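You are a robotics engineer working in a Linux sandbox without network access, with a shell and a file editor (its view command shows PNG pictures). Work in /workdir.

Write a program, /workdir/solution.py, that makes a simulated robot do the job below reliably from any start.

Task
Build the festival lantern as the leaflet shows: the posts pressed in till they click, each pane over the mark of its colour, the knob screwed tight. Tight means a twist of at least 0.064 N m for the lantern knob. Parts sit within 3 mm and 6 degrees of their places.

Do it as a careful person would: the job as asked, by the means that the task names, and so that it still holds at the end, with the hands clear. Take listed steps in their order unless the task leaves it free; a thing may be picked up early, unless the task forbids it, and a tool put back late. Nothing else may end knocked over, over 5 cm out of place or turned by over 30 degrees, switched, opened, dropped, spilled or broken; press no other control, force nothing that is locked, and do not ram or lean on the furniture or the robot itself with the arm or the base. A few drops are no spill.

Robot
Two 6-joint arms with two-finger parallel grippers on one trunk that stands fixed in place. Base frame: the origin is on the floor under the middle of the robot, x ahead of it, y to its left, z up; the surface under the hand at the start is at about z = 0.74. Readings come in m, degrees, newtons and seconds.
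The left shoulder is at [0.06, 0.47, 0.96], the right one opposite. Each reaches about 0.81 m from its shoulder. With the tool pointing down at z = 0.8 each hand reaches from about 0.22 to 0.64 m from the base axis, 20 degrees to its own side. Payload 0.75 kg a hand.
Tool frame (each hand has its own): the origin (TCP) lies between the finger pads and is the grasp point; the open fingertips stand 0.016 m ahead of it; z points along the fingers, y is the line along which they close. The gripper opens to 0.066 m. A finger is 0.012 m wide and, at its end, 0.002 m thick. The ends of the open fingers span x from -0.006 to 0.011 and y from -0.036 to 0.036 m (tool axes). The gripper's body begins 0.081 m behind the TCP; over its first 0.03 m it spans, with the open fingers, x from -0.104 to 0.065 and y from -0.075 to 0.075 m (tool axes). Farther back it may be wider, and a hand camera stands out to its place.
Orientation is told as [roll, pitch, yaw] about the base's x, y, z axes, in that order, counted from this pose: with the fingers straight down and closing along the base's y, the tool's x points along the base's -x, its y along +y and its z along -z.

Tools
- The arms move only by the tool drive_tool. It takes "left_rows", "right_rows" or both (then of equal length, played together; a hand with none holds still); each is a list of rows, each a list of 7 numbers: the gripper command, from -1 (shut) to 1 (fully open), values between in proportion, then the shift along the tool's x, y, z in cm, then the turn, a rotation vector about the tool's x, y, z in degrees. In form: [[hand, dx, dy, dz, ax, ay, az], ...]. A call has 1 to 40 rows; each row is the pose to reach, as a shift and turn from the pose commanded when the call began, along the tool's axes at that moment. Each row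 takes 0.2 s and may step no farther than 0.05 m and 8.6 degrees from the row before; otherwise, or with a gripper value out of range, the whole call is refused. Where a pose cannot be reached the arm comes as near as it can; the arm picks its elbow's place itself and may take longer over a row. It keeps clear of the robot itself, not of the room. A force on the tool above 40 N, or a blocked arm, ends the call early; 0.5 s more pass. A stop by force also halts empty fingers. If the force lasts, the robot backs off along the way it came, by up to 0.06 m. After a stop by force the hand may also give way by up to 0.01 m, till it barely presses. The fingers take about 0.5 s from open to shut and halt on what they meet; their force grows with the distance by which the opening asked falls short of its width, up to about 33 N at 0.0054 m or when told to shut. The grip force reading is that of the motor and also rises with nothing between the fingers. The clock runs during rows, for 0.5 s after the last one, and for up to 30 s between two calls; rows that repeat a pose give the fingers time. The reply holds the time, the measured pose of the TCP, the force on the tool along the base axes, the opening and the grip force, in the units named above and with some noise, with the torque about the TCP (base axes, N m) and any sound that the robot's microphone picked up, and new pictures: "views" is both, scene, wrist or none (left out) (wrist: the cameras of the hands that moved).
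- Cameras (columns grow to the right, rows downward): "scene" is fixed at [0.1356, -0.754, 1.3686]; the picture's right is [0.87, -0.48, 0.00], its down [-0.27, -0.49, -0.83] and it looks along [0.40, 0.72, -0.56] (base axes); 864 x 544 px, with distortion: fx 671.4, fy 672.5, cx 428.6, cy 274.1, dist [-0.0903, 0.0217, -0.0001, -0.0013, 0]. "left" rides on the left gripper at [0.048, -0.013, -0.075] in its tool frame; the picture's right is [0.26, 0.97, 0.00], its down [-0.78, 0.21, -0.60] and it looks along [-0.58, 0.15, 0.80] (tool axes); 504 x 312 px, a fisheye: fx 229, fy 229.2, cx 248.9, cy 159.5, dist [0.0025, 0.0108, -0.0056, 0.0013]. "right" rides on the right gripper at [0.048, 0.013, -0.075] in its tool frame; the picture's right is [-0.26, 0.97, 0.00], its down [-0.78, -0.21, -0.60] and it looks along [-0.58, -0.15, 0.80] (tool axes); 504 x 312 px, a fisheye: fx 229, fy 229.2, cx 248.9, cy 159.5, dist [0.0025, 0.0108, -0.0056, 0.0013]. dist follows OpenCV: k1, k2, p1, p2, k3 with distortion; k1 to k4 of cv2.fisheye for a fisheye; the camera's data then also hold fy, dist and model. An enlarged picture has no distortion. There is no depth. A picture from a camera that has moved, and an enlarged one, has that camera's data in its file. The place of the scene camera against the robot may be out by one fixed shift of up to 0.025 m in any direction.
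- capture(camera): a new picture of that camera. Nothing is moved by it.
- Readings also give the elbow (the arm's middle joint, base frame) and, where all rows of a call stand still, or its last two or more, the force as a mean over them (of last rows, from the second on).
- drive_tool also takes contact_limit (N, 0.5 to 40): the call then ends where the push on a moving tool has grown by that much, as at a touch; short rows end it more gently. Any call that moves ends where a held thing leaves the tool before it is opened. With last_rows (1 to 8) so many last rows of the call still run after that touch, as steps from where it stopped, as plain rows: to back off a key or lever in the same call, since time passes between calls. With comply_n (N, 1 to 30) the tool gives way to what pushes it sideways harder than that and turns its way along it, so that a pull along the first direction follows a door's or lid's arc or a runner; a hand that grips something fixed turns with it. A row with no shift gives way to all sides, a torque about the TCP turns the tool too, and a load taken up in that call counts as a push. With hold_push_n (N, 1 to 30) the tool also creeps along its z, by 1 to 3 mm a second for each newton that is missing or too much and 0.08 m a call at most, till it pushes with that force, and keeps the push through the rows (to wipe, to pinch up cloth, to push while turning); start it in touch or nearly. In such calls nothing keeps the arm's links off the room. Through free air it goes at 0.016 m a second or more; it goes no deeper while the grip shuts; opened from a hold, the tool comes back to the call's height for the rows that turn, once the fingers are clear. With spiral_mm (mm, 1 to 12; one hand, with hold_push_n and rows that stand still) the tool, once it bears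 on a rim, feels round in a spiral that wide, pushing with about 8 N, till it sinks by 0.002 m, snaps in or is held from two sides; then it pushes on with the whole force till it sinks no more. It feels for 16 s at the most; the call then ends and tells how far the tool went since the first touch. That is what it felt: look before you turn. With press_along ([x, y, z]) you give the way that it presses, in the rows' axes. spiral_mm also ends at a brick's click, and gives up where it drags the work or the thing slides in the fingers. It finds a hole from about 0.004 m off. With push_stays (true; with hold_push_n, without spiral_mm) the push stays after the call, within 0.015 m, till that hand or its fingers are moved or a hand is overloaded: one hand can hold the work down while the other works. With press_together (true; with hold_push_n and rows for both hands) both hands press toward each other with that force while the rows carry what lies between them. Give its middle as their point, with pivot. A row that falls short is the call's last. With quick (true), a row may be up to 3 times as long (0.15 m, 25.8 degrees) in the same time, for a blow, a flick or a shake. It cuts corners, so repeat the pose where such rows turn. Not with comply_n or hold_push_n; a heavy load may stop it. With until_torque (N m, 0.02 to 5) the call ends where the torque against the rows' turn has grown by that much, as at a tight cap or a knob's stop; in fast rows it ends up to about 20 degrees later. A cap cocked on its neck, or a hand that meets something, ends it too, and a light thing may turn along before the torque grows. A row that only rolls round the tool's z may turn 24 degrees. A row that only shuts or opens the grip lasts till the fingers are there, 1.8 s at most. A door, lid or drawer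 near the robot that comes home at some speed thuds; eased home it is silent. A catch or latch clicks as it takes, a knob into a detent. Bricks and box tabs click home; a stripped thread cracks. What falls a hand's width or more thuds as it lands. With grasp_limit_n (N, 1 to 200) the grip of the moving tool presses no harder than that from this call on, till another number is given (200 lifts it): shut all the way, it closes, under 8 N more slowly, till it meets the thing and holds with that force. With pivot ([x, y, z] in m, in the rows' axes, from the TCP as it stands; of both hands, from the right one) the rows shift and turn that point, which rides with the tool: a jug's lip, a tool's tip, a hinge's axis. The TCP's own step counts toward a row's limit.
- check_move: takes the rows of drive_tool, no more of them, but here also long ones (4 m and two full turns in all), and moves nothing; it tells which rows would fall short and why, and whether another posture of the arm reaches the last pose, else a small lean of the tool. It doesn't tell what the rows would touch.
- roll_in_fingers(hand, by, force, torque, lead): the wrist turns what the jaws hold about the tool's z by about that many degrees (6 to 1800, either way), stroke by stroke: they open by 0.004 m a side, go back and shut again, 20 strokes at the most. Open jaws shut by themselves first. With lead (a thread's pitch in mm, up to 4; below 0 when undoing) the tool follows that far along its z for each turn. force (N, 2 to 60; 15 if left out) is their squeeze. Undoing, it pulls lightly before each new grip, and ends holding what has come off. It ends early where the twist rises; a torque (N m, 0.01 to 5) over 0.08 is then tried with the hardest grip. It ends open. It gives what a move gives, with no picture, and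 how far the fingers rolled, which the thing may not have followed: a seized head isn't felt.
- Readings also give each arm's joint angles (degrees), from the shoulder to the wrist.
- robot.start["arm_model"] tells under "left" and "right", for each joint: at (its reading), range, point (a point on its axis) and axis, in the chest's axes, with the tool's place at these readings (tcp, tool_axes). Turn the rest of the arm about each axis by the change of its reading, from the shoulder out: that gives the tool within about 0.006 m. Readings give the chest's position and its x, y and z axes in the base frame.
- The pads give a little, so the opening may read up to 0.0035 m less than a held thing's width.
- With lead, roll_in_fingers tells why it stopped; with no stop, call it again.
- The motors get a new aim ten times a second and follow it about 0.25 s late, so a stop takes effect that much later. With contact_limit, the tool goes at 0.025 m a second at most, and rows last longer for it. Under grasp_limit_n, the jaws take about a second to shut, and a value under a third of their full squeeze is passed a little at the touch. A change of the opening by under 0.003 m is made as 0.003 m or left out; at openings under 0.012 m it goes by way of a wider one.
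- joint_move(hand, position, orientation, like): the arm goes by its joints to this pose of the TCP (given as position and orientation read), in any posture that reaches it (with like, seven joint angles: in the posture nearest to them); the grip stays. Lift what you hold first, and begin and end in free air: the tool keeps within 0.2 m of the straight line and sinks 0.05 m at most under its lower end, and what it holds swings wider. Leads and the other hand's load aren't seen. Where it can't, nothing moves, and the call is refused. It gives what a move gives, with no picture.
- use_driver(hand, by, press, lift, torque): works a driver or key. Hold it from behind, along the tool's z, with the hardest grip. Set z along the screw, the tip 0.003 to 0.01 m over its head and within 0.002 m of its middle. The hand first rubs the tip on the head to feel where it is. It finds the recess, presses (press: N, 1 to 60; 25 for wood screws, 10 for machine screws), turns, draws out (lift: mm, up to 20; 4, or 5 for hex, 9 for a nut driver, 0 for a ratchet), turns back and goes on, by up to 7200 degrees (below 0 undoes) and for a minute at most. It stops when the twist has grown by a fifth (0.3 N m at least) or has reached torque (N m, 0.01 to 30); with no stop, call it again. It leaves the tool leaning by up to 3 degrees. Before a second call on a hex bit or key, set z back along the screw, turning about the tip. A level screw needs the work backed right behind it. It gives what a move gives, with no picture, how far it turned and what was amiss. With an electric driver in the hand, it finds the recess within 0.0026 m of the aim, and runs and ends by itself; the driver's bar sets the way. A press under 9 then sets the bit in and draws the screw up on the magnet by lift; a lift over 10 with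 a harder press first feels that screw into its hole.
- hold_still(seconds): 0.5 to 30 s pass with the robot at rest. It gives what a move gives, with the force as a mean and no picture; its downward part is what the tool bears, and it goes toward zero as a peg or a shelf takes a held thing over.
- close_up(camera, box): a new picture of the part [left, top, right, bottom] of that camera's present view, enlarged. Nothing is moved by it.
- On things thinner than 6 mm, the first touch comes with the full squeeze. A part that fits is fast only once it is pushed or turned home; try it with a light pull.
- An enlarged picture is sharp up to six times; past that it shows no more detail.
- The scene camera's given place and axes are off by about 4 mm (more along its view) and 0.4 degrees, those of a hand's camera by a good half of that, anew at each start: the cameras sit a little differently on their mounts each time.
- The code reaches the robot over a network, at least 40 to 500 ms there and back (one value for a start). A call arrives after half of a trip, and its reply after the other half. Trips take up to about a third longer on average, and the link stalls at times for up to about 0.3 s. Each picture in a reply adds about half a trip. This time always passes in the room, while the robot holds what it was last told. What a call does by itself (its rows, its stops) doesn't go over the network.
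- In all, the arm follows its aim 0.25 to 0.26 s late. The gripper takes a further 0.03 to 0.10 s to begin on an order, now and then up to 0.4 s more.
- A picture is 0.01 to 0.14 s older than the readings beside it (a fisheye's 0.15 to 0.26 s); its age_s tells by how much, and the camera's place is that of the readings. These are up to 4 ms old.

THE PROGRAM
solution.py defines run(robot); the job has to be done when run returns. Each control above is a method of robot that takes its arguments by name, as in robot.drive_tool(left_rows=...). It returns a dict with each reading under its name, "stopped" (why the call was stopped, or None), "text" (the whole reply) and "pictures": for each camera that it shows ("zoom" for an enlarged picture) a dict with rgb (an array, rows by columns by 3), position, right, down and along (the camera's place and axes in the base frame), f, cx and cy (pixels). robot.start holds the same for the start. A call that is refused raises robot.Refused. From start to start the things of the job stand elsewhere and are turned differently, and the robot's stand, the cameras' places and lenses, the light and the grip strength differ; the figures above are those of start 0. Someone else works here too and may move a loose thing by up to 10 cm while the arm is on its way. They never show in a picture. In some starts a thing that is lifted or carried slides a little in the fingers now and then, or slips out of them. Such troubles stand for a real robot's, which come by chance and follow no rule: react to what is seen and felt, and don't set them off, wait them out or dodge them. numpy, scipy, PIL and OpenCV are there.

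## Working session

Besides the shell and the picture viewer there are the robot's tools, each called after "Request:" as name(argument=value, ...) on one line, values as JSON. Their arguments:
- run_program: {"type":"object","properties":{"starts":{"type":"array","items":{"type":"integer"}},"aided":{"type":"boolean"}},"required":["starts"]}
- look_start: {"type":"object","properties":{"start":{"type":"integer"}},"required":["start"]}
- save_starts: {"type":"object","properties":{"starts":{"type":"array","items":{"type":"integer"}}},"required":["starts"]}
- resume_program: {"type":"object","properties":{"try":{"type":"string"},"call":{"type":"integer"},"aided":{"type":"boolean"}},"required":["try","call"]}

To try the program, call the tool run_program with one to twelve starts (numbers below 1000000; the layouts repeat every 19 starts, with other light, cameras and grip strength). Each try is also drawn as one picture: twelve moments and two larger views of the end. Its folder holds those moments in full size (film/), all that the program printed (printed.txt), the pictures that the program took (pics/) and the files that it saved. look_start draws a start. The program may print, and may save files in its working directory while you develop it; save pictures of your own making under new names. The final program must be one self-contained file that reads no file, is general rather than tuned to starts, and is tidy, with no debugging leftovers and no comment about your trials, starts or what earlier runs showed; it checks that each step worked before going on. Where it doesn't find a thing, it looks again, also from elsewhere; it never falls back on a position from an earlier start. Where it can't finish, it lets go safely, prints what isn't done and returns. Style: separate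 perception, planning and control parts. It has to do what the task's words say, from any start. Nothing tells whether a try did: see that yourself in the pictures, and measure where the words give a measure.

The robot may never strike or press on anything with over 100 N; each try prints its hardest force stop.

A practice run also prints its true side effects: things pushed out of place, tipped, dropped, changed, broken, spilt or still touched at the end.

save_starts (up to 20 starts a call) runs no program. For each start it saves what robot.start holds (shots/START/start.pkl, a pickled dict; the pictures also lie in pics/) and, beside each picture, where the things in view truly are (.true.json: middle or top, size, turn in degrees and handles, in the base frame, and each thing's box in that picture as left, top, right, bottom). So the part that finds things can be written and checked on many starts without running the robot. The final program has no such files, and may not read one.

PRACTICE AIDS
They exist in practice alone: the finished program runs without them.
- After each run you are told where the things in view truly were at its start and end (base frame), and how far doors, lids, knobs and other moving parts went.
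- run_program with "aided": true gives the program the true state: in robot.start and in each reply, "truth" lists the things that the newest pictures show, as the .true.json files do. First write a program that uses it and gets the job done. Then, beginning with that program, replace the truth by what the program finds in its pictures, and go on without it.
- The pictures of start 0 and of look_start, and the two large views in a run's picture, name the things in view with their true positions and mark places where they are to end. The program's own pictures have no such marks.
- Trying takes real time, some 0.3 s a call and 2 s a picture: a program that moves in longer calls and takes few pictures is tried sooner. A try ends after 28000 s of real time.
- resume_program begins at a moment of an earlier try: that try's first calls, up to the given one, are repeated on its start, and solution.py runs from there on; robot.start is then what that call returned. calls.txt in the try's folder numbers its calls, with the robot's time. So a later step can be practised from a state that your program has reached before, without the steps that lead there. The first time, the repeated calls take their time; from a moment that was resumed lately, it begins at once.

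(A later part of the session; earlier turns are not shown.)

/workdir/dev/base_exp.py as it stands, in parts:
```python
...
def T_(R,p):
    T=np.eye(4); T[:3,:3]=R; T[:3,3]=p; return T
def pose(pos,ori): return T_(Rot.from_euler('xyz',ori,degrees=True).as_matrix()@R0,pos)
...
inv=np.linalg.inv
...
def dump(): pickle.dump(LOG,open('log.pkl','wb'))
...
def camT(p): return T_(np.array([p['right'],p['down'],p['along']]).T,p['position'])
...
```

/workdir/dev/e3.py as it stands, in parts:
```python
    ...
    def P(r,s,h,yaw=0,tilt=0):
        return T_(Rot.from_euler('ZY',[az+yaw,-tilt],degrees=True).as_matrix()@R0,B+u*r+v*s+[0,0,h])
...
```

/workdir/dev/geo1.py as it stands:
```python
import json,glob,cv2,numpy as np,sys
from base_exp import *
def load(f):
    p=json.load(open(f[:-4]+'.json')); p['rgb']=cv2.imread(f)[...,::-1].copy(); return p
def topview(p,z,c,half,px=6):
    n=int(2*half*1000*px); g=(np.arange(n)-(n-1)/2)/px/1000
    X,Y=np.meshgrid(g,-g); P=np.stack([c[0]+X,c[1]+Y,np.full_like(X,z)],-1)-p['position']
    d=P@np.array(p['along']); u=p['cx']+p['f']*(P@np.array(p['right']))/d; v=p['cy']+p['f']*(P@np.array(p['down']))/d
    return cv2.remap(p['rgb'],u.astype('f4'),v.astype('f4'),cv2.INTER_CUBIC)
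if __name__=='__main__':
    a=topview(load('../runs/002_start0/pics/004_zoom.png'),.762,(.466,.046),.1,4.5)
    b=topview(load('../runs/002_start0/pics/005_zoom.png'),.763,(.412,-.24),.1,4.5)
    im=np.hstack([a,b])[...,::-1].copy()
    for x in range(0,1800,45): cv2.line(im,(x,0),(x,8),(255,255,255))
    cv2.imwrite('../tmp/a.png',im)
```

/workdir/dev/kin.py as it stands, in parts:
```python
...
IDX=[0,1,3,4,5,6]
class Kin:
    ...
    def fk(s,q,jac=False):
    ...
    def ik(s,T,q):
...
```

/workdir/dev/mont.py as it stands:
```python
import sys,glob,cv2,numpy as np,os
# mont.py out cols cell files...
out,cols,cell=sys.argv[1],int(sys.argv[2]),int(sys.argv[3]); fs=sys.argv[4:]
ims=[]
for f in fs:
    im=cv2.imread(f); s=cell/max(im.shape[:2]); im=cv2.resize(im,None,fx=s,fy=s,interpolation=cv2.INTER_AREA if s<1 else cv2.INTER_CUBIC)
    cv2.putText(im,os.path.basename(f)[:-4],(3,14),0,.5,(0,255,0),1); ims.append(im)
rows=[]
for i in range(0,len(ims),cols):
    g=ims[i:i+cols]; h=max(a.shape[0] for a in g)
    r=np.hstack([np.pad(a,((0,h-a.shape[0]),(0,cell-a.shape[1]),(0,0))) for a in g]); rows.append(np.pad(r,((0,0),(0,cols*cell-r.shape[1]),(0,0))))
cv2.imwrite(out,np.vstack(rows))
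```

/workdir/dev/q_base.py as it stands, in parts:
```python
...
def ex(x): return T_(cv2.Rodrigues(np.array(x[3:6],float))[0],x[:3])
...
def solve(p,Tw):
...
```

```bash
cd /workdir/dev && cat > an3.py <<'EOF'
import pickle,sys,glob
from q_base import *
from kin import *
OUT={}
for run in sys.argv[1:]:
    L=pickle.load(open(f'../runs/{run}/log.pkl','rb')); st=L[0][2]
    b=[t for t in st['truth'] if t['name']=='lantern base'][0]
    Tw=T_(Rot.from_euler('z',b['yaw'],degrees=True).as_matrix(),np.array(b['centre'])+[0,0,.011])
    files=sorted(glob.glob(f'../runs/{run}/pics/*_zoom.png')); fi=0; D=[]; hist=[]
    for n,k,r in L[1:]:
        if 'side' in r:
            last=r; side=r['side']
            if any('out of reach' in x for x in r) or r['stopped']: print('bad',len(D),r['stopped'],[v for x,v in r.items() if 'out of reach' in x])
            hist.append(np.radians(np.array(r[side+'_joint angles'])[IDX]))
        if n=='close_up':
            p=load(files[fi]); fi+=1
            try: o=solve(p,Tw)
            except Exception as e: o=None
            if o is None or o[1].sum()<150 or np.median(abs(o[4]))>.25: continue
            K=Kin(st,side); Tr=pose(last[side+'_position'],last[side+'_orientation']); q=K.ik(Tr,hist[-1])
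            D.append(dict(i=fi-1,q=q,dq=hist[-1]-hist[-2],Tr=Tr,C=camT(p),Tcb=o[0],Tw=Tw,cmd=last['cmd'],F=last[side+'_force']))
    OUT[run]=(st,side,D)
    print(run,side,len(D))
    for d in D[:12]:
        Ct=Tw@inv(d['Tcb']); X=inv(d['Tr'])@d['C']; Tt=Ct@inv(X); qt=K.ik(Tt,d['q'])
        print(d['i'],np.degrees(d['dq']).round(1),'true-read',np.degrees(qt-d['q']).round(2),'read-cmd',np.degrees(d['q']-K.ik(d['cmd'],d['q'])).round(2))
pickle.dump(OUT,open('../tmp/cal.pkl','wb'))
EOF
python3 an3.py 005_start4 005_start1 005_start9 2>&1 | cut -c1-190 | grep -v '^bad [23]'
```

```text
bad 11 None ['row 5 (row 5: joint 6 at its end (1 is at the shoulder); short by 0.003 m and 8.0 degrees)']
bad 13 None ['row 16 (row 16: joint 6 at its end (1 is at the shoulder); short by 0.001 m and 4.0 degrees)']
bad 13 None ['row 4 (row 4: joint 6 at its end (1 is at the shoulder); short by 0.013 m and 6.0 degrees)']
bad 15 None ['row 2 (row 2: joint 6 at its end (1 is at the shoulder); short by 0.009 m and 8.0 degrees)']
bad 15 None ['row 1 (row 1: joint 6 at its end (1 is at the shoulder); short by 0.004 m and 4.0 degrees)']
bad 17 None ['row 9 (row 9: joint 4 at its end (1 is at the shoulder); short by 0.003 m and 4.0 degrees)']
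bad 18 None ["row 1 (row 1: the arm can't take that pose from this posture; short by 0.02 m and 0.0 degrees)"]
bad 19 None ['row 2 (row 2: joint 4 at its end (1 is at the shoulder); short by 0.013 m and 1.0 degrees)']
bad 19 None ['row 2 (row 2: joint 4 at its end (1 is at the shoulder); short by 0.013 m and 1.0 degrees)']
005_start4 left 21
0 [-3.8  0.   0.   0.1  0.  -0.2] true-read [-0.68  0.3  -0.11  1.6  -0.06  0.12] read-cmd [-0.22  0.35  0.25 -0.    0.1  -0.13]
1 [ 3.6  0.   0.   0.2 -0.2 -0.2] true-read [-0.63  0.32 -0.16  1.55 -0.01  0.17] read-cmd [ 0.03  0.42  0.28  0.1  -0.1  -0.21]
2 [ 0.  -1.8  0.  -0.1 -0.2  0. ] true-read [-0.63  0.25 -0.04  1.55 -0.06  0.18] read-cmd [ 0.01  1.79  0.42 -0.11 -0.12 -0.16]
3 [0.  1.8 0.  0.  0.1 0. ] true-read [-0.62  0.37 -0.25  1.5   0.06  0.22] read-cmd [-0.02  0.05  0.37 -0.   -0.02 -0.12]
4 [ 0.   0.3 -3.2 -0.1  0.3 -0.1] true-read [-0.67  0.25 -0.01  1.6  -0.1   0.11] read-cmd [ 0.03  0.41  0.63 -0.11  0.26 -0.15]
6 [ 0.   0.   0.  -3.1  0.2  0. ] true-read [-0.64  0.32 -0.11  1.55 -0.05  0.18] read-cmd [0.01 0.5  0.36 0.11 0.05 0.07]
7 [0.  0.  0.  3.  0.  0.2] true-read [-0.69  0.28 -0.09  1.62 -0.05  0.1 ] read-cmd [-0.    0.5   0.37 -0.21  0.13  0.14]
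8 [ 0.   0.   0.   0.2 -3.1 -0.1] true-read [-0.64  0.32 -0.13  1.57 -0.05  0.15] read-cmd [ 0.05  0.44  0.49  0.   -0.13  0.24]
10 [ 0.   0.   0.1  0.  -0.2 -3.1] true-read [-0.6   0.35 -0.22  1.54  0.03  0.21] read-cmd [-0.    0.45  0.56  0.   -0.31  0.29]
12 [ 0.  -0.1  0.9  0.2 -2.4 44.8] true-read [-0.46  0.1   0.23  1.31 -0.11  0.43] read-cmd [-0.01  0.47  0.06  0.2   0.17 -0.47]
13 [ 0.   0.1  0.4 -0.2 -0.3 60.3] true-read [-0.46  0.06  0.27  1.5  -0.06  0.35] read-cmd [ 0.06  0.6   0.3  -0.01 -0.09 -0.14]
14 [ -0.1   0.7   1.5   0.2  -3.  -44.5] true-read [-0.51  0.15  0.17  1.5  -0.    0.33] read-cmd [  -0.36    1.28    1.81    0.49   -2.66 -139.02]
bad 13 None ['row 5 (row 5: joint 6 at its end (1 is at the shoulder); short by 0.002 m and 9.0 degrees)']
bad 15 None ['row 16 (row 16: joint 6 at its end (1 is at the shoulder); short by 0.001 m and 4.0 degrees)']
bad 15 None ['row 3 (row 3: joint 6 at its end (1 is at the shoulder); short by 0.01 m and 5.0 degrees)']
bad 17 None ['row 2 (row 2: joint 6 at its end (1 is at the shoulder); short by 0.009 m and 7.0 degrees)']
bad 17 None ['row 1 (row 1: joint 6 at its end (1 is at the shoulder); short by 0.004 m and 4.0 degrees)']
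bad 18 None ['row 2 (row 2: joint 4 at its end (1 is at the shoulder); short by 0.007 m and 6.0 degrees)']
005_start1 left 22
0 [-3.7 -0.1  0.3  0.1 -0.3 -0.2] true-read [-1.63  0.44 -0.41  2.14  2.02 -1.43] read-cmd [-0.17  0.61  0.31 -0.1  -0.12 -0.11]
1 [ 3.5  0.1 -0.2  0.1 -0.1 -0.1] true-read [-1.58  0.4  -0.41  2.08  2.05 -1.37] read-cmd [-0.04  0.72  0.14 -0.    0.23 -0.09]
2 [ 0.  -1.8  0.  -0.2  0.   0. ] true-read [-1.68  0.27 -0.15  2.24  1.84 -1.51] read-cmd [-0.01  1.88  0.65 -0.1  -0.22 -0.05]
3 [ 0.   1.7  0.   0.  -0.2 -0.1] true-read [-1.61  0.3  -0.18  2.11  1.84 -1.44] read-cmd [-0.04  0.44  0.38 -0.   -0.12 -0.  ]
4 [ 0.   0.  -2.6  0.   0.   0. ] true-read [-1.63  0.29 -0.14  2.18  1.83 -1.44] read-cmd [-0.02  0.48  1.08 -0.1  -0.07 -0.06]
6 [ 0.   0.   0.  -2.8 -0.1  0. ] true-read [-1.62  0.35 -0.25  2.14  1.88 -1.44] read-cmd [-0.06  0.45  0.76  0.41 -0.21 -0.1 ]
7 [ 0.   0.   0.   3.1 -0.1 -0.1] true-read [-1.6   0.33 -0.23  2.09  1.89 -1.4 ] read-cmd [-0.05  0.49  0.72 -0.1  -0.21  0.02]
8 [ 0.   0.  -0.1 -0.1 -3.2  0. ] true-read [-1.64  0.36 -0.32  2.15  1.99 -1.43] read-cmd [-0.02  0.64  0.17 -0.1   0.29  0.04]
9 [0.  0.  0.  0.  2.8 0. ] true-read [-1.61  0.4  -0.41  2.13  2.05 -1.42] read-cmd [-0.03  0.58  0.34 -0.1  -0.12  0.03]
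10 [ 0.   0.   0.   0.1  0.  -3.1] true-read [-1.62  0.34 -0.28  2.15  1.94 -1.44] read-cmd [-0.06  0.55  0.45  0.1  -0.2   0.06]
11 [0.  0.  0.  0.  0.2 3.2] true-read [-1.57  0.39 -0.32  2.09  1.95 -1.37] read-cmd [-0.02  0.58  0.43 -0.   -0.01 -0.18]
12 [ 0.   0.   2.2 -0.1 -3.  45.3] true-read [-1.59 -0.07  0.46  2.35  1.62 -1.52] read-cmd [-0.02  0.63 -0.17 -0.11  0.63 -0.15]
bad 14 None ['row 5 (row 5: joint 6 at its end (1 is at the shoulder); short by 0.003 m and 9.0 degrees)']
bad 15 None ['row 16 (row 16: joint 6 at its end (1 is at the shoulder); short by 0.001 m and 4.0 degrees)']
bad 17 None ['row 1 (row 1: joint 6 at its end (1 is at the shoulder); short by 0.004 m and 4.0 degrees)']
bad 17 None ['row 1 (row 1: joint 6 at its end (1 is at the shoulder); short by 0.004 m and 4.0 degrees)']
005_start9 right 28
0 [-3.4  0.2 -0.1 -0.2  0.1  0.3] true-read [ 1.06 -0.27  0.8  -1.2  -2.48  2.28] read-cmd [-0.12  0.77 -0.05 -0.    0.37 -0.11]
1 [ 3.7  0.   0.6  0.1 -0.2  0.3] true-read [ 1.08 -0.33  0.88 -1.18 -2.58  2.29] read-cmd [ 0.02  0.79  0.35  0.11  0.25 -0.01]
2 [ 0.  -1.9  0.1  0.1 -0.1  0. ] true-read [ 1.06 -0.23  0.75 -1.2  -2.45  2.29] read-cmd [-0.01  1.53  0.62  0.11 -0.14 -0.04]
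3 [ 0.   2.5 -0.1 -0.1  0.1  0. ] true-read [ 1.05 -0.33  0.95 -1.14 -2.67  2.27] read-cmd [ 0.    0.28  0.94  0.11 -0.22  0.08]
4 [-0.2  0.1 -3.7  0.1  0.6 -0.3] true-read [ 1.01 -0.28  0.84 -1.14 -2.53  2.22] read-cmd [-0.19  0.4   0.63  0.1   0.08 -0.31]
5 [ 0.   0.   3.3 -0.1 -0.3  0. ] true-read [ 1.04 -0.29  0.86 -1.19 -2.58  2.27] read-cmd [-0.18  0.44  0.55 -0.   -0.19 -0.27]
6 [ 0.   0.   0.  -2.7 -0.1  0.1] true-read [ 1.07 -0.3   0.87 -1.18 -2.54  2.29] read-cmd [-0.15  0.43  0.57  0.32 -0.2  -0.24]
7 [0.1 0.  0.  2.9 0.  0. ] true-read [ 1.05 -0.29  0.77 -1.17 -2.46  2.28] read-cmd [-0.1   0.42  0.61 -0.43 -0.13 -0.05]
8 [ 0.   0.   0.   0.  -2.8 -0.1] true-read [ 1.03 -0.32  0.83 -1.11 -2.5   2.2 ] read-cmd [-0.06  0.4   0.66  0.    0.24  0.05]
9 [ 0.   0.   0.1 -0.1  3.   0. ] true-read [ 1.05 -0.26  0.78 -1.15 -2.49  2.27] read-cmd [-0.07  0.38  0.77 -0.11 -0.45  0.08]
10 [ 0.   0.   0.   0.   0.  -3.4] true-read [ 1.06 -0.26  0.79 -1.18 -2.48  2.27] read-cmd [-0.08  0.41  0.74  0.11 -0.25 -0.01]
11 [0.  0.  0.  0.2 0.  2.7] true-read [ 1.03 -0.26  0.79 -1.14 -2.49  2.23] read-cmd [-0.07  0.43  0.71  0.1  -0.24 -0.49]
```

```bash
cd /workdir/dev && cat > an4.py <<'EOF'
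import pickle,sys,glob
from q_base import *
from kin import *
OUT=pickle.load(open('../tmp/cal.pkl','rb'))
def logT(T): return np.r_[T[:3,3],cv2.Rodrigues(T[:3,:3])[0].ravel()]
def grav(K,q):
    T,J=K.fk(q,True)
    # masses at elbow, wrist, hand
    M=np.eye(4); P=[];A=[]
    for a,p,d in zip(K.ax,K.pt,q-K.q0):
        A.append(M[:3,:3]@a); P.append(M[:3,:3]@p+M[:3,3]); R=cv2.Rodrigues(a*d)[0]; M=M@T_(R,p-R@p)
    ms=[(1,.8,(P[1]+P[2])/2),(2,.8,(P[2]+P[4])/2),(5,.8,(P[4]+T[:3,3])/2)]
    return np.array([sum(np.cross(c-P[j],[0,0,-9.81*m])@A[j] for l,m,c in ms if l>=j) for j in range(6)])
for run,(st,side,D) in OUT.items():
    K=Kin(st,side); Xs=np.array([inv(d['Tr'])@d['C'] for d in D]); X=T_(Rot.from_matrix(Xs[:,:3,:3]).mean().as_matrix(),Xs[:,:3,3].mean(0))
    print(run,'X',X[:3,3].round(5),X[:3,:3].T.round(4).tolist())
    D=[d for d in D if np.linalg.norm(d['F'])<7.5 and d['i']<26]
    for d in D:
        d['q']=K.ik(d['C']@inv(X),d['q']); d['g']=grav(K,d['q'])
    def F(x,flex):
        out=[]
        for d in D:
            q=d['q']+x[:6]+np.r_[0,x[15:19],0]*d['g']*flex
            Tt=K.fk(q)@X@ex(x[6:12]); Tw=d['Tw']@ex([x[12],x[13],0,0,0,x[14]])
            e=logT(inv(Tw)@Tt@d['Tcb']); out.append(np.r_[e[:3]*1e3/.15,np.degrees(e[3:])/.06])
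        pr=np.r_[x[:6]/.04,x[6:9]/.002,x[9:12]/.004,x[12:14]/.0004,x[14]/.006,x[15:19]/.01]
        return np.r_[np.concatenate(out),pr]
    for flex in (0,1):
        r=least_squares(F,np.zeros(19),args=(flex,),x_scale=.01); e=r.fun[:-19].reshape(-1,6)*[.15,.15,.15,.06,.06,.06]
        print(' flex',flex,'off',np.degrees(r.x[:6]).round(2),'mount',(r.x[6:9]*1e3).round(1),np.degrees(r.x[9:12]).round(2),'flex deg/Nm',np.degrees(r.x[15:]).round(2),'rms',np.sqrt((e**2).mean(0)).round(2))
    for d,x in list(zip(D,e))[10:]: print('   ',d['i'],np.degrees(d['q']).round(0),x.round(2))
EOF
python3 an4.py | cut -c1-220
```

```text
005_start4 X [ 0.04806 -0.01261 -0.07592] [[0.2568, 0.9665, 0.0007], [-0.775, 0.2063, -0.5973], [-0.5774, 0.1528, 0.802]]
 flex 0 off [-0.51  0.14 -0.2   1.53  0.29  0.77] mount [ 0.8 -0.6  1.8] [-0.1  -0.03 -0.04] flex deg/Nm [0. 0. 0. 0.] rms [0.15 0.14 0.12 0.05 0.04 0.01]
 flex 1 off [-0.52  0.3  -0.39  1.54  0.28  0.79] mount [ 0.8 -0.4  1.5] [-0.11 -0.03 -0.04] flex deg/Nm [-0.01  0.03 -0.27 -0.1 ] rms [0.15 0.12 0.12 0.05 0.04 0.02]
    13 [ 59.  30.  77.   0.  74. 150.] [ 0.02  0.03 -0.1  -0.03  0.09  0.02]
    14 [ 58.  30.  78.   0.  71. 131.] [ 0.09 -0.05  0.12  0.04  0.05 -0.01]
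    15 [58. 31. 79.  1. 72. 71.] [ 0.17 -0.12  0.03  0.02  0.02  0.02]
    16 [ 58.  61.  26.  -0. 113. 175.] [ 0.3   0.04 -0.06  0.03  0.05 -0.03]
    17 [ 57.  21. 104.   6.  35. 170.] [ 0.09  0.03 -0.07 -0.02 -0.06  0.03]
    18 [ 56.  21. 100.   7.  43. 175.] [-0.27  0.01 -0.44  0.05 -0.03  0.02]
    19 [ 69.  19. 125.  69. -31.   4.] [-0.17 -0.29  0.11 -0.   -0.06 -0.02]
    20 [ 75.  12. 112. 137. -31. -11.] [-0.09  0.    0.07 -0.03  0.03 -0.04]
    21 [ 55.  12. 125. 153.  -2. -39.] [ 0.16  0.16  0.08  0.16 -0.05  0.02]
    23 [ 59.  -8. 134. 159. -14. -43.] [-0.08  0.09 -0.09  0.01 -0.04 -0.02]
    24 [ 57.  26. 117.  53.  -5.  62.] [-0.13  0.01  0.1  -0.    0.03 -0.  ]
005_start1 X [ 0.04812 -0.01252 -0.07581] [[0.2568, 0.9665, 0.0004], [-0.7754, 0.2063, -0.5968], [-0.5769, 0.153, 0.8024]]
 flex 0 off [-1.53 -0.19  0.36  2.36  1.76 -0.52] mount [ 1.2 -0.7  1.4] [-0.03  0.13  0.09] flex deg/Nm [0. 0. 0. 0.] rms [0.38 0.28 0.25 0.07 0.11 0.07]
 flex 1 off [-1.51  0.31  0.08  2.32  1.81 -0.63] mount [ 1.2 -0.3  0.8] [-0.03  0.12  0.08] flex deg/Nm [-0.03  0.   -1.01 -0.04] rms [0.35 0.22 0.19 0.07 0.12 0.08]
    11 [53. 35. 67.  0. 78. -0.] [ 0.16  0.01  0.2  -0.05  0.03 -0.04]
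    12 [53. 35. 67. -0. 79. 90.] [-0.3  -0.26  0.11  0.12 -0.07  0.02]
    13 [ 53.  35.  68.   0.  78. 150.] [-0.06 -0.15 -0.   -0.05 -0.18  0.03]
    14 [ 53.  36.  69.   1.  76. 130.] [-0.18 -0.05 -0.09  0.04 -0.12  0.01]
    15 [53. 36. 69.  1. 76. 70.] [-0.42 -0.15 -0.06  0.06  0.07 -0.01]
    16 [ 53.  61.  23.  -0. 111. 175.] [-0.19 -0.6  -0.34 -0.07 -0.25  0.13]
    17 [ 51.  22. 104.   7.  30. 169.] [-0.08  0.08 -0.26 -0.08 -0.18 -0.04]
    18 [ 50.  22. 100.   8.  38. 175.] [-0.18 -0.03 -0.07 -0.11 -0.03  0.03]
    19 [ 49.  15. 124. 175.   6. -88.] [ 1.4  -0.07  0.52 -0.18  0.16  0.28]
    20 [ 41.   9. 111.  44.  36.  98.] [-0.11  0.56 -0.26 -0.04  0.14  0.05]
    21 [ 40.  18. 134. 109.  34.  27.] [ 0.08  0.24 -0.13 -0.07 -0.03  0.05]
    25 [53. 43. 76. -0. 61.  0.] [-0.48  0.35 -0.18  0.06 -0.28 -0.09]
005_start9 X [ 0.04794  0.01413 -0.07407] [[-0.2564, 0.9666, 0.0003], [-0.7757, -0.2056, -0.5967], [-0.5767, -0.1532, 0.8025]]
 flex 0 off [ 1.07  0.14  0.13 -0.88 -2.35  1.5 ] mount [-0.8  1.7  1.1] [ 0.1  -0.17 -0.1 ] flex deg/Nm [0. 0. 0. 0.] rms [0.24 0.26 0.28 0.1  0.12 0.13]
 flex 1 off [ 1.07 -0.2   0.39 -0.88 -2.36  1.54] mount [-0.8  1.4  1.6] [ 0.11 -0.17 -0.1 ] flex deg/Nm [ 0.03 -0.03  0.43  0.16] rms [0.25 0.26 0.28 0.09 0.12 0.13]
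    10 [61. 24. 87.  0. 70.  0.] [ 0.06 -0.02  0.14  0.07  0.09 -0.02]
    11 [61. 24. 87.  0. 70. -0.] [ 0.    0.    0.12  0.04  0.07 -0.01]
    12 [ 61.  24.  86.  -0.  71. -90.] [ 0.26 -0.26 -0.04  0.07  0.1  -0.01]
    13 [  61.   24.   87.   -0.   70. -149.] [-0.08  0.02  0.04  0.11  0.09 -0.05]
    15 [ 61.  25.  88.  -1.  68. -71.] [-0.17 -0.03 -0.16  0.06  0.08 -0.02]
    16 [  61.   62.   24.    1.  119. -175.] [ 0.4   0.35 -0.5   0.15  0.13 -0.14]
    17 [  62.   20.  104.   -3.   43. -173.] [ 0.08  0.1   0.03  0.05  0.09 -0.03]
    18 [  63.   20.  101.   -5.   47. -175.] [ 0.3  -0.24  0.25 -0.03  0.16 -0.  ]
    19 [  50.   16.  127.  104.   28. -175.] [-0.38  0.77 -0.22  0.   -0.07  0.01]
    20 [  50.    8.  112.   21.   33. -150.] [-0.49 -0.39 -0.66  0.12  0.06  0.09]
    21 [ 63.  10. 133. -86.   4. -33.] [-0.63  0.39 -0.54 -0.1  -0.27  0.6 ]
    22 [ 73.  17. 106. -24.  25. -90.] [ 0.3   0.12  0.01  0.17  0.23 -0.13]
    23 [ 72.  -5. 126. -20.  27. -95.] [ 0.29 -0.26  0.54  0.11  0.04 -0.06]
    24 [ 68.  26. 114. -50.   9. -67.] [ 0.08  0.44  0.13  0.25 -0.05 -0.13]
```

```bash
cd /workdir
cd dev; cat > an5.py <<'EOF'
import pickle
from base_exp import *
from kin import *
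np.set_printoptions(suppress=True,linewidth=200)
L=pickle.load(open('../runs/005_start1/log.pkl','rb')); K=Kin(L[0][2],'left')
rs=[r for n,k,r in L[1:] if r.get('side')=='left']
for r in rs[-15:-10]:
    q=np.radians(np.array(r['left_joint angles'])[IDX]); Q=K.ik(pose(r['left_position'],r['left_orientation']),q)
    J=K.fk(q,True)[1]; print(r['left_mean force'],r['left_ft_torque'],(J.T@np.r_[r['left_mean force'],r['left_ft_torque']]).round(2),np.degrees(Q-K.ik(r['cmd'],q)).round(2))
E=[];TAU=[]
for r in rs[2:27]:
    q=np.radians(np.array(r['left_joint angles'])[IDX]); Q=K.ik(pose(r['left_position'],r['left_orientation']),q)
    J=K.fk(q,True)[1]; E.append(Q-K.ik(r['cmd'],q)); TAU.append(J.T@np.r_[r['left_force'],r['left_ft_torque']])
print(np.linalg.lstsq(np.c_[E,np.ones(len(E))],np.array(TAU),rcond=None)[0].round(1))
EOF
python3 an5.py; cd ..; ls runs/005_start1/film; python3 - <<'EOF'
import cv2,numpy as np
a=cv2.imread('/workdir/shots/7/pics/000_scene.png')[0:250,150:560]; b=cv2.imread('/workdir/shots/10/pics/000_scene.png')[0:250,290:700]; c=cv2.imread('/workdir/shots/3/pics/000_scene.png')[0:250,100:510]; d=cv2.imread('/workdir/shots/13/pics/000_scene.png')[0:250,250:660]
im=np.vstack([np.hstack([a,b]),np.hstack([c,d])]); im=(255*(im/255)**.6).astype('u1')
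cv2.imwrite('/workdir/tmp/a.png',cv2.resize(im,None,fx=2,fy=2,interpolation=cv2.INTER_CUBIC))
EOF
```

```text
[0.15, -0.11, 1.05] [0.07, 0.1, 0.03] [-0.06 -0.46 -0.22  0.04  0.08  0.03] [ 0.11 -0.76  0.55 -0.24 -0.39  0.38]
[0.36, -0.51, 1.01] [0.06, 0.1, 0.04] [-0.03 -0.53 -0.37  0.06 -0.02  0.04] [ 0.1  -0.88  0.68 -0.24 -0.39  0.37]
[-2.64, 2.98, 8.62] [0.13, 0.1, 0.0] [ 0.17 -3.5  -0.63  0.06  0.94 -0.  ] [ 0.11 -1.27  0.65 -0.24  0.02  0.38]
[-5.74, 7.69, 18.25] [0.14, 0.17, 0.02] [-0.02 -7.32 -1.04  0.05  2.08  0.02] [ 0.11 -1.89  0.56 -0.24  0.62  0.38]
[-9.79, 13.42, 26.66] [0.27, 0.22, 0.04] [ -0.14 -10.16  -0.56  -0.01   3.6    0.04] [ 0.1  -2.61  0.71 -0.24  1.11  0.37]
[[  84.2 -177.3 -143.1   31.7  -52.2   -4.3]
 [  11.5   27.   -13.2    4.4  -24.3    0.8]
 [  -5.9   29.    59.6   -3.    37.5    1.1]
 [   0.   -12.2  -12.6    4.5   -4.     0.1]
 [  -6.3   42.    97.8   -1.    64.     1.7]
 [ -26.5   36.5    0.4  -12.   -14.4   -1.1]
 [   0.    -0.7   -0.2    0.     0.1   -0. ]]
00_0s.png
01_13s.png
02_19s.png
03_30s.png
04_42s.png
05_56s.png
06_62s.png
07_74s.png
08_86s.png
09_97s.png
10_103s.png
11_112s.png
```

View /workdir/tmp/a.png

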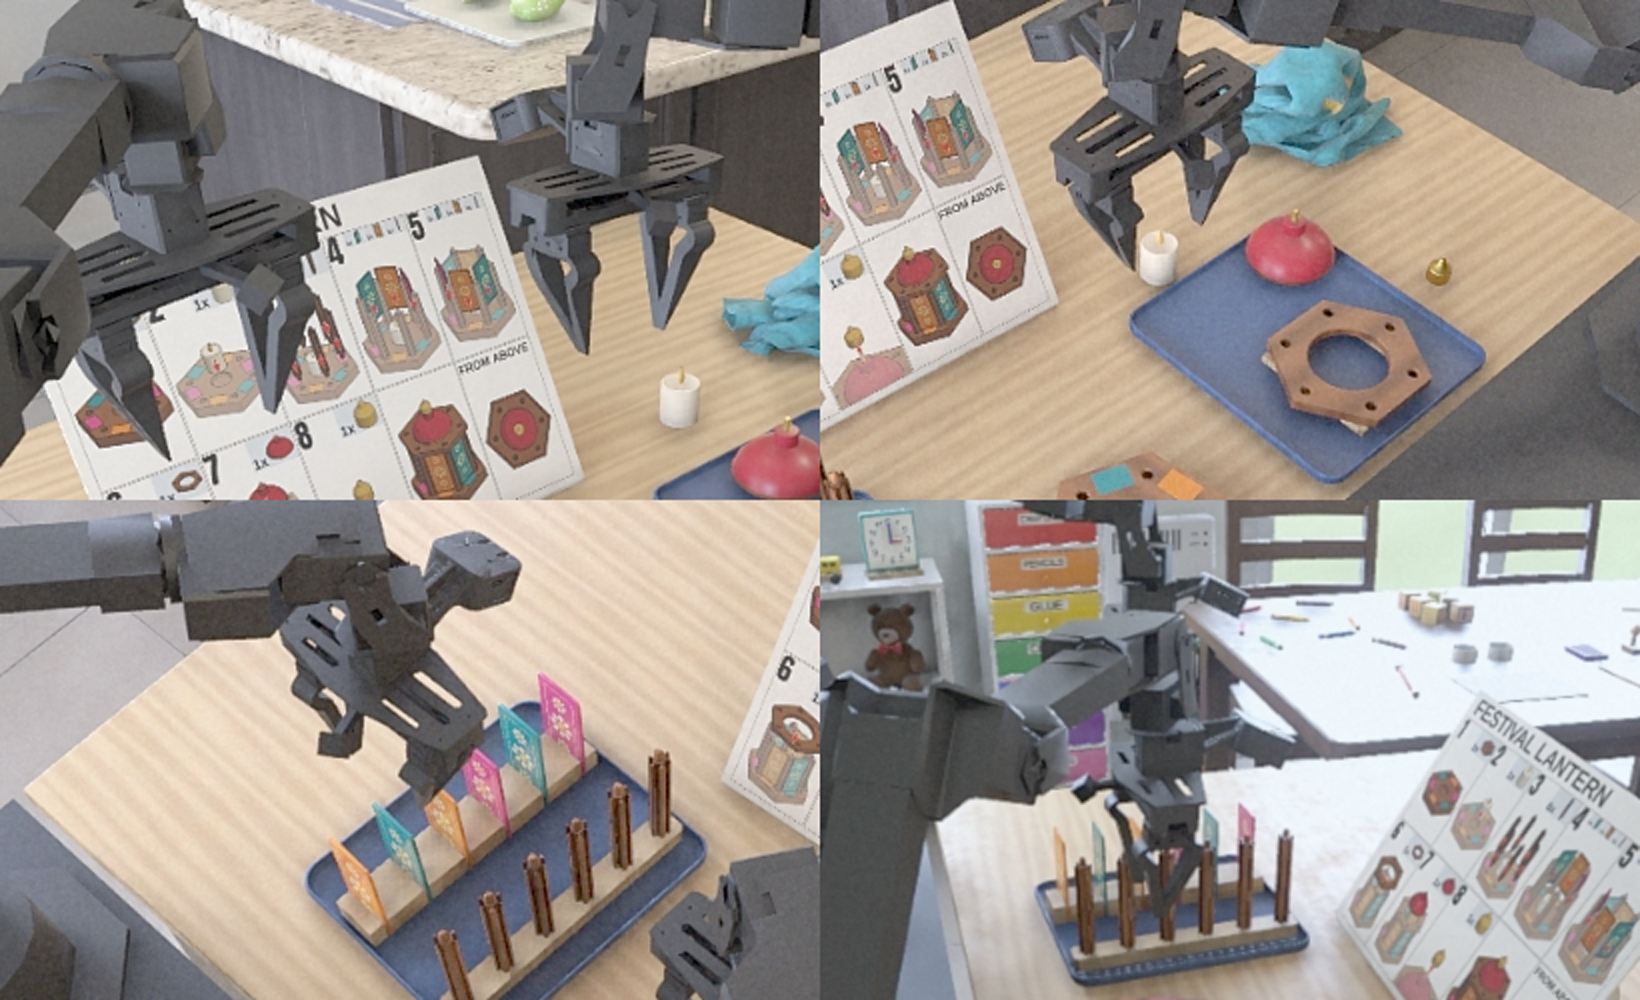

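```bash
cd /workdir
python3 dev/mont.py tmp/a.png 5 360 $(for i in 1 2 3 4 5 6 7 8 9 10 11 12 13 14 15; do cp shots/$i/pics/000_left.png tmp/L$i.png; cp shots/$i/pics/000_right.png tmp/R$i.png; echo tmp/L$i.png tmp/R$i.png; done)
```

```text
(no output)
```

View /workdir/tmp/a.png

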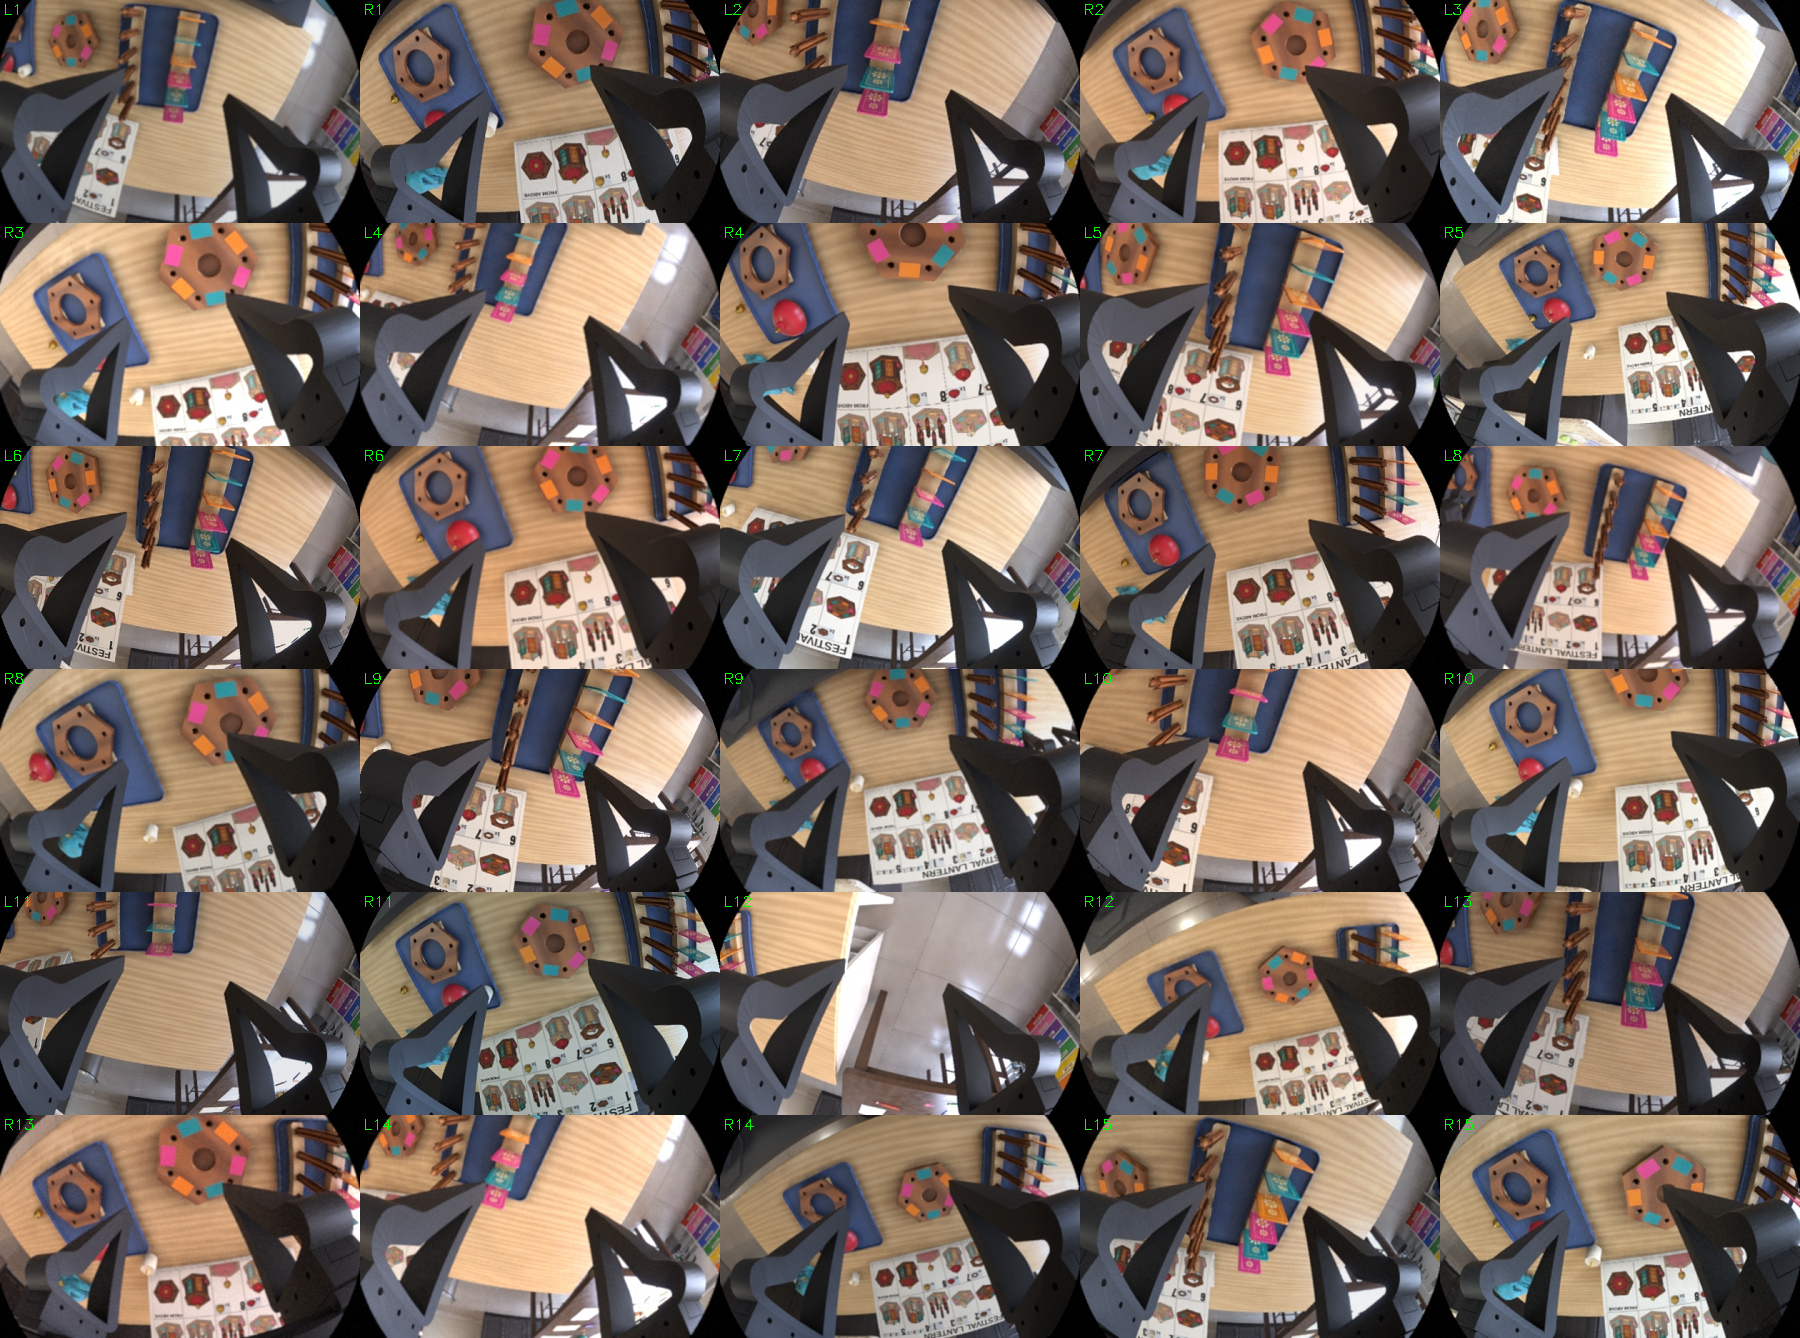

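```bash
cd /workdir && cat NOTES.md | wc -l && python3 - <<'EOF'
import cv2,numpy as np,json
# grid overlay on wrist pictures with open and shut fingers, to model the fingers
import glob
fs=['shots/4/pics/000_left.png','shots/4/pics/000_right.png']
ims=[]
for f in fs:
    im=cv2.imread(f); im=(255*(im/255)**.6).astype('u1'); im=cv2.resize(im,None,fx=1.75,fy=1.75,interpolation=cv2.INTER_CUBIC)
    for x in range(0,504,50): cv2.line(im,(int(x*1.75),0),(int(x*1.75),600),(0,255,0),1); cv2.putText(im,str(x),(int(x*1.75)+2,12),0,.4,(0,255,255))
    for y in range(0,312,50): cv2.line(im,(0,int(y*1.75)),(900,int(y*1.75)),(0,255,0),1); cv2.putText(im,str(y),(2,int(y*1.75)+12),0,.4,(0,255,255))
    ims.append(im)
cv2.imwrite('tmp/a.png',np.hstack(ims))
EOF
```

```text
17
```

View /workdir/tmp/a.png

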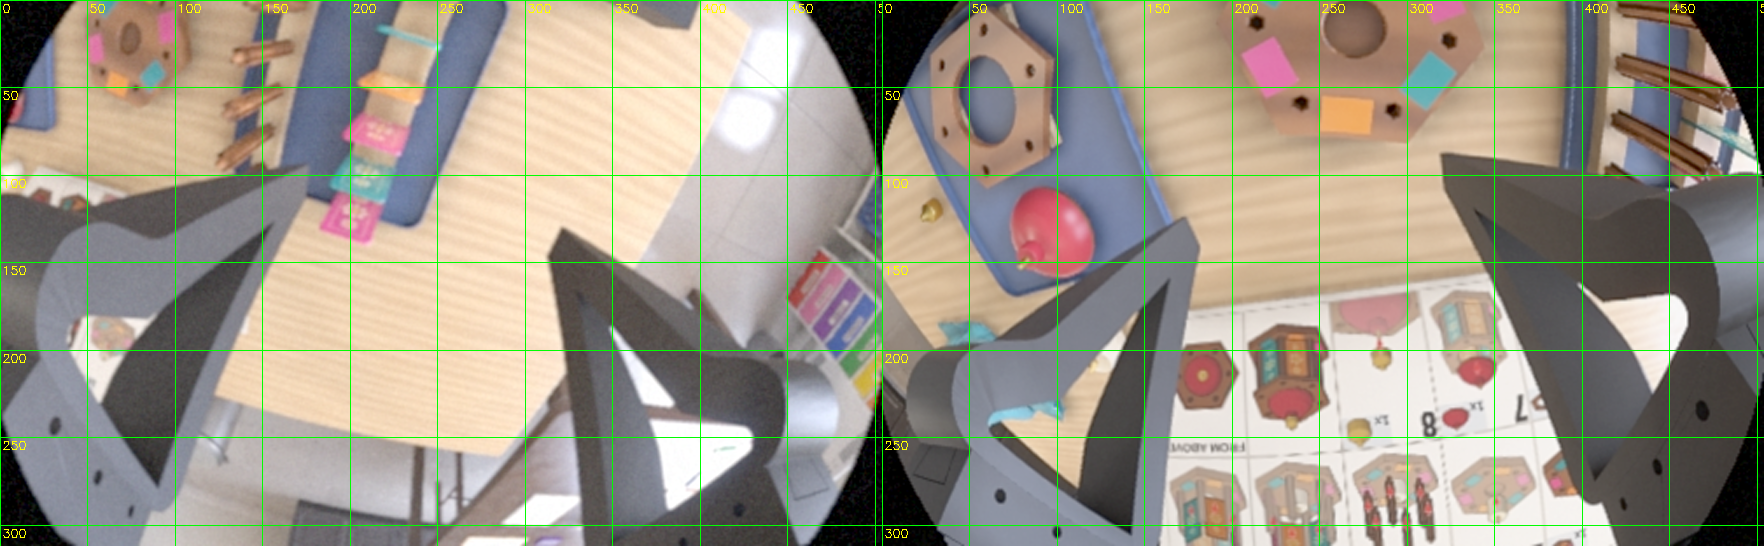

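```bash
cd /workdir/dev && cat > an6.py <<'EOF'
import pickle
from base_exp import *
np.set_printoptions(suppress=True,precision=1)
st=pickle.load(open('../shots/4/start.pkl','rb'))
def ray(side,uv):
    p=st['pictures'][side]; X=inv(pose(st[side+'_position'],st[side+'_orientation']))@camT(p)
    x=cv2.fisheye.undistortPoints(np.array([[uv]],float),np.array([[p['f'],0,p['cx']],[0,p['fy'],p['cy']],[0,0,1]]),np.array(p['dist']))[0,0]
    return X[:3,3],X[:3,:3]@np.r_[x,1]
def tri(a,b):
    o1,d1=ray('left',np.array(a)/1.75); o2,d2=ray('left',np.array(b)/1.75); m=np.array([1,-1,1]); o2=o2*m; d2=d2*m
    t=np.linalg.lstsq(np.c_[d1,-d2],o2-o1,rcond=None)[0]; return (o1+d1*t[0])*1e3,(o2+d2*t[1])*1e3
for n,a,b in [('tip near',(308,164),(562,228)),('tip far',(305,195),(548,257)),('window tip',(275,220),(580,290)),('screw1',(55,426),(762,468)),('screw2',(98,478),(739,510)),('bump',(90,222),(775,360))]: print(n,*tri(a,b))
for y in (-33.5,):
  for uv in [(305,195),(240,350),(175,505),(150,540)]:
    o,d=ray('left',np.array(uv)/1.75); print('inner',(o+d*(y/1e3-o[1])/d[1])*1e3)
EOF
python3 an6.py
```

```text
tip near [  5.7 -36.3  21.6] [  5.  -36.2  21.3]
tip far [ -3.6 -36.1  21.5] [ -5.1 -36.   20.8]
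window tip [  0.9 -37.   -1.2] [  0.4 -37.   -1.4]
screw1 [ 21.1 -35.1 -67.2] [ 21.8 -34.3 -62.9]
screw2 [ 18.3 -31.  -68.8] [ 18.8 -30.8 -66.5]
bump [ 27.4 -41.5 -49.9] [ 27.8 -41.5 -49.6]
inner [  2.1 -33.5  10.8]
inner [ -7.4 -33.5 -32.1]
inner [ -6.2 -33.5 -62.3]
inner [ -1.9 -33.5 -68.9]
```

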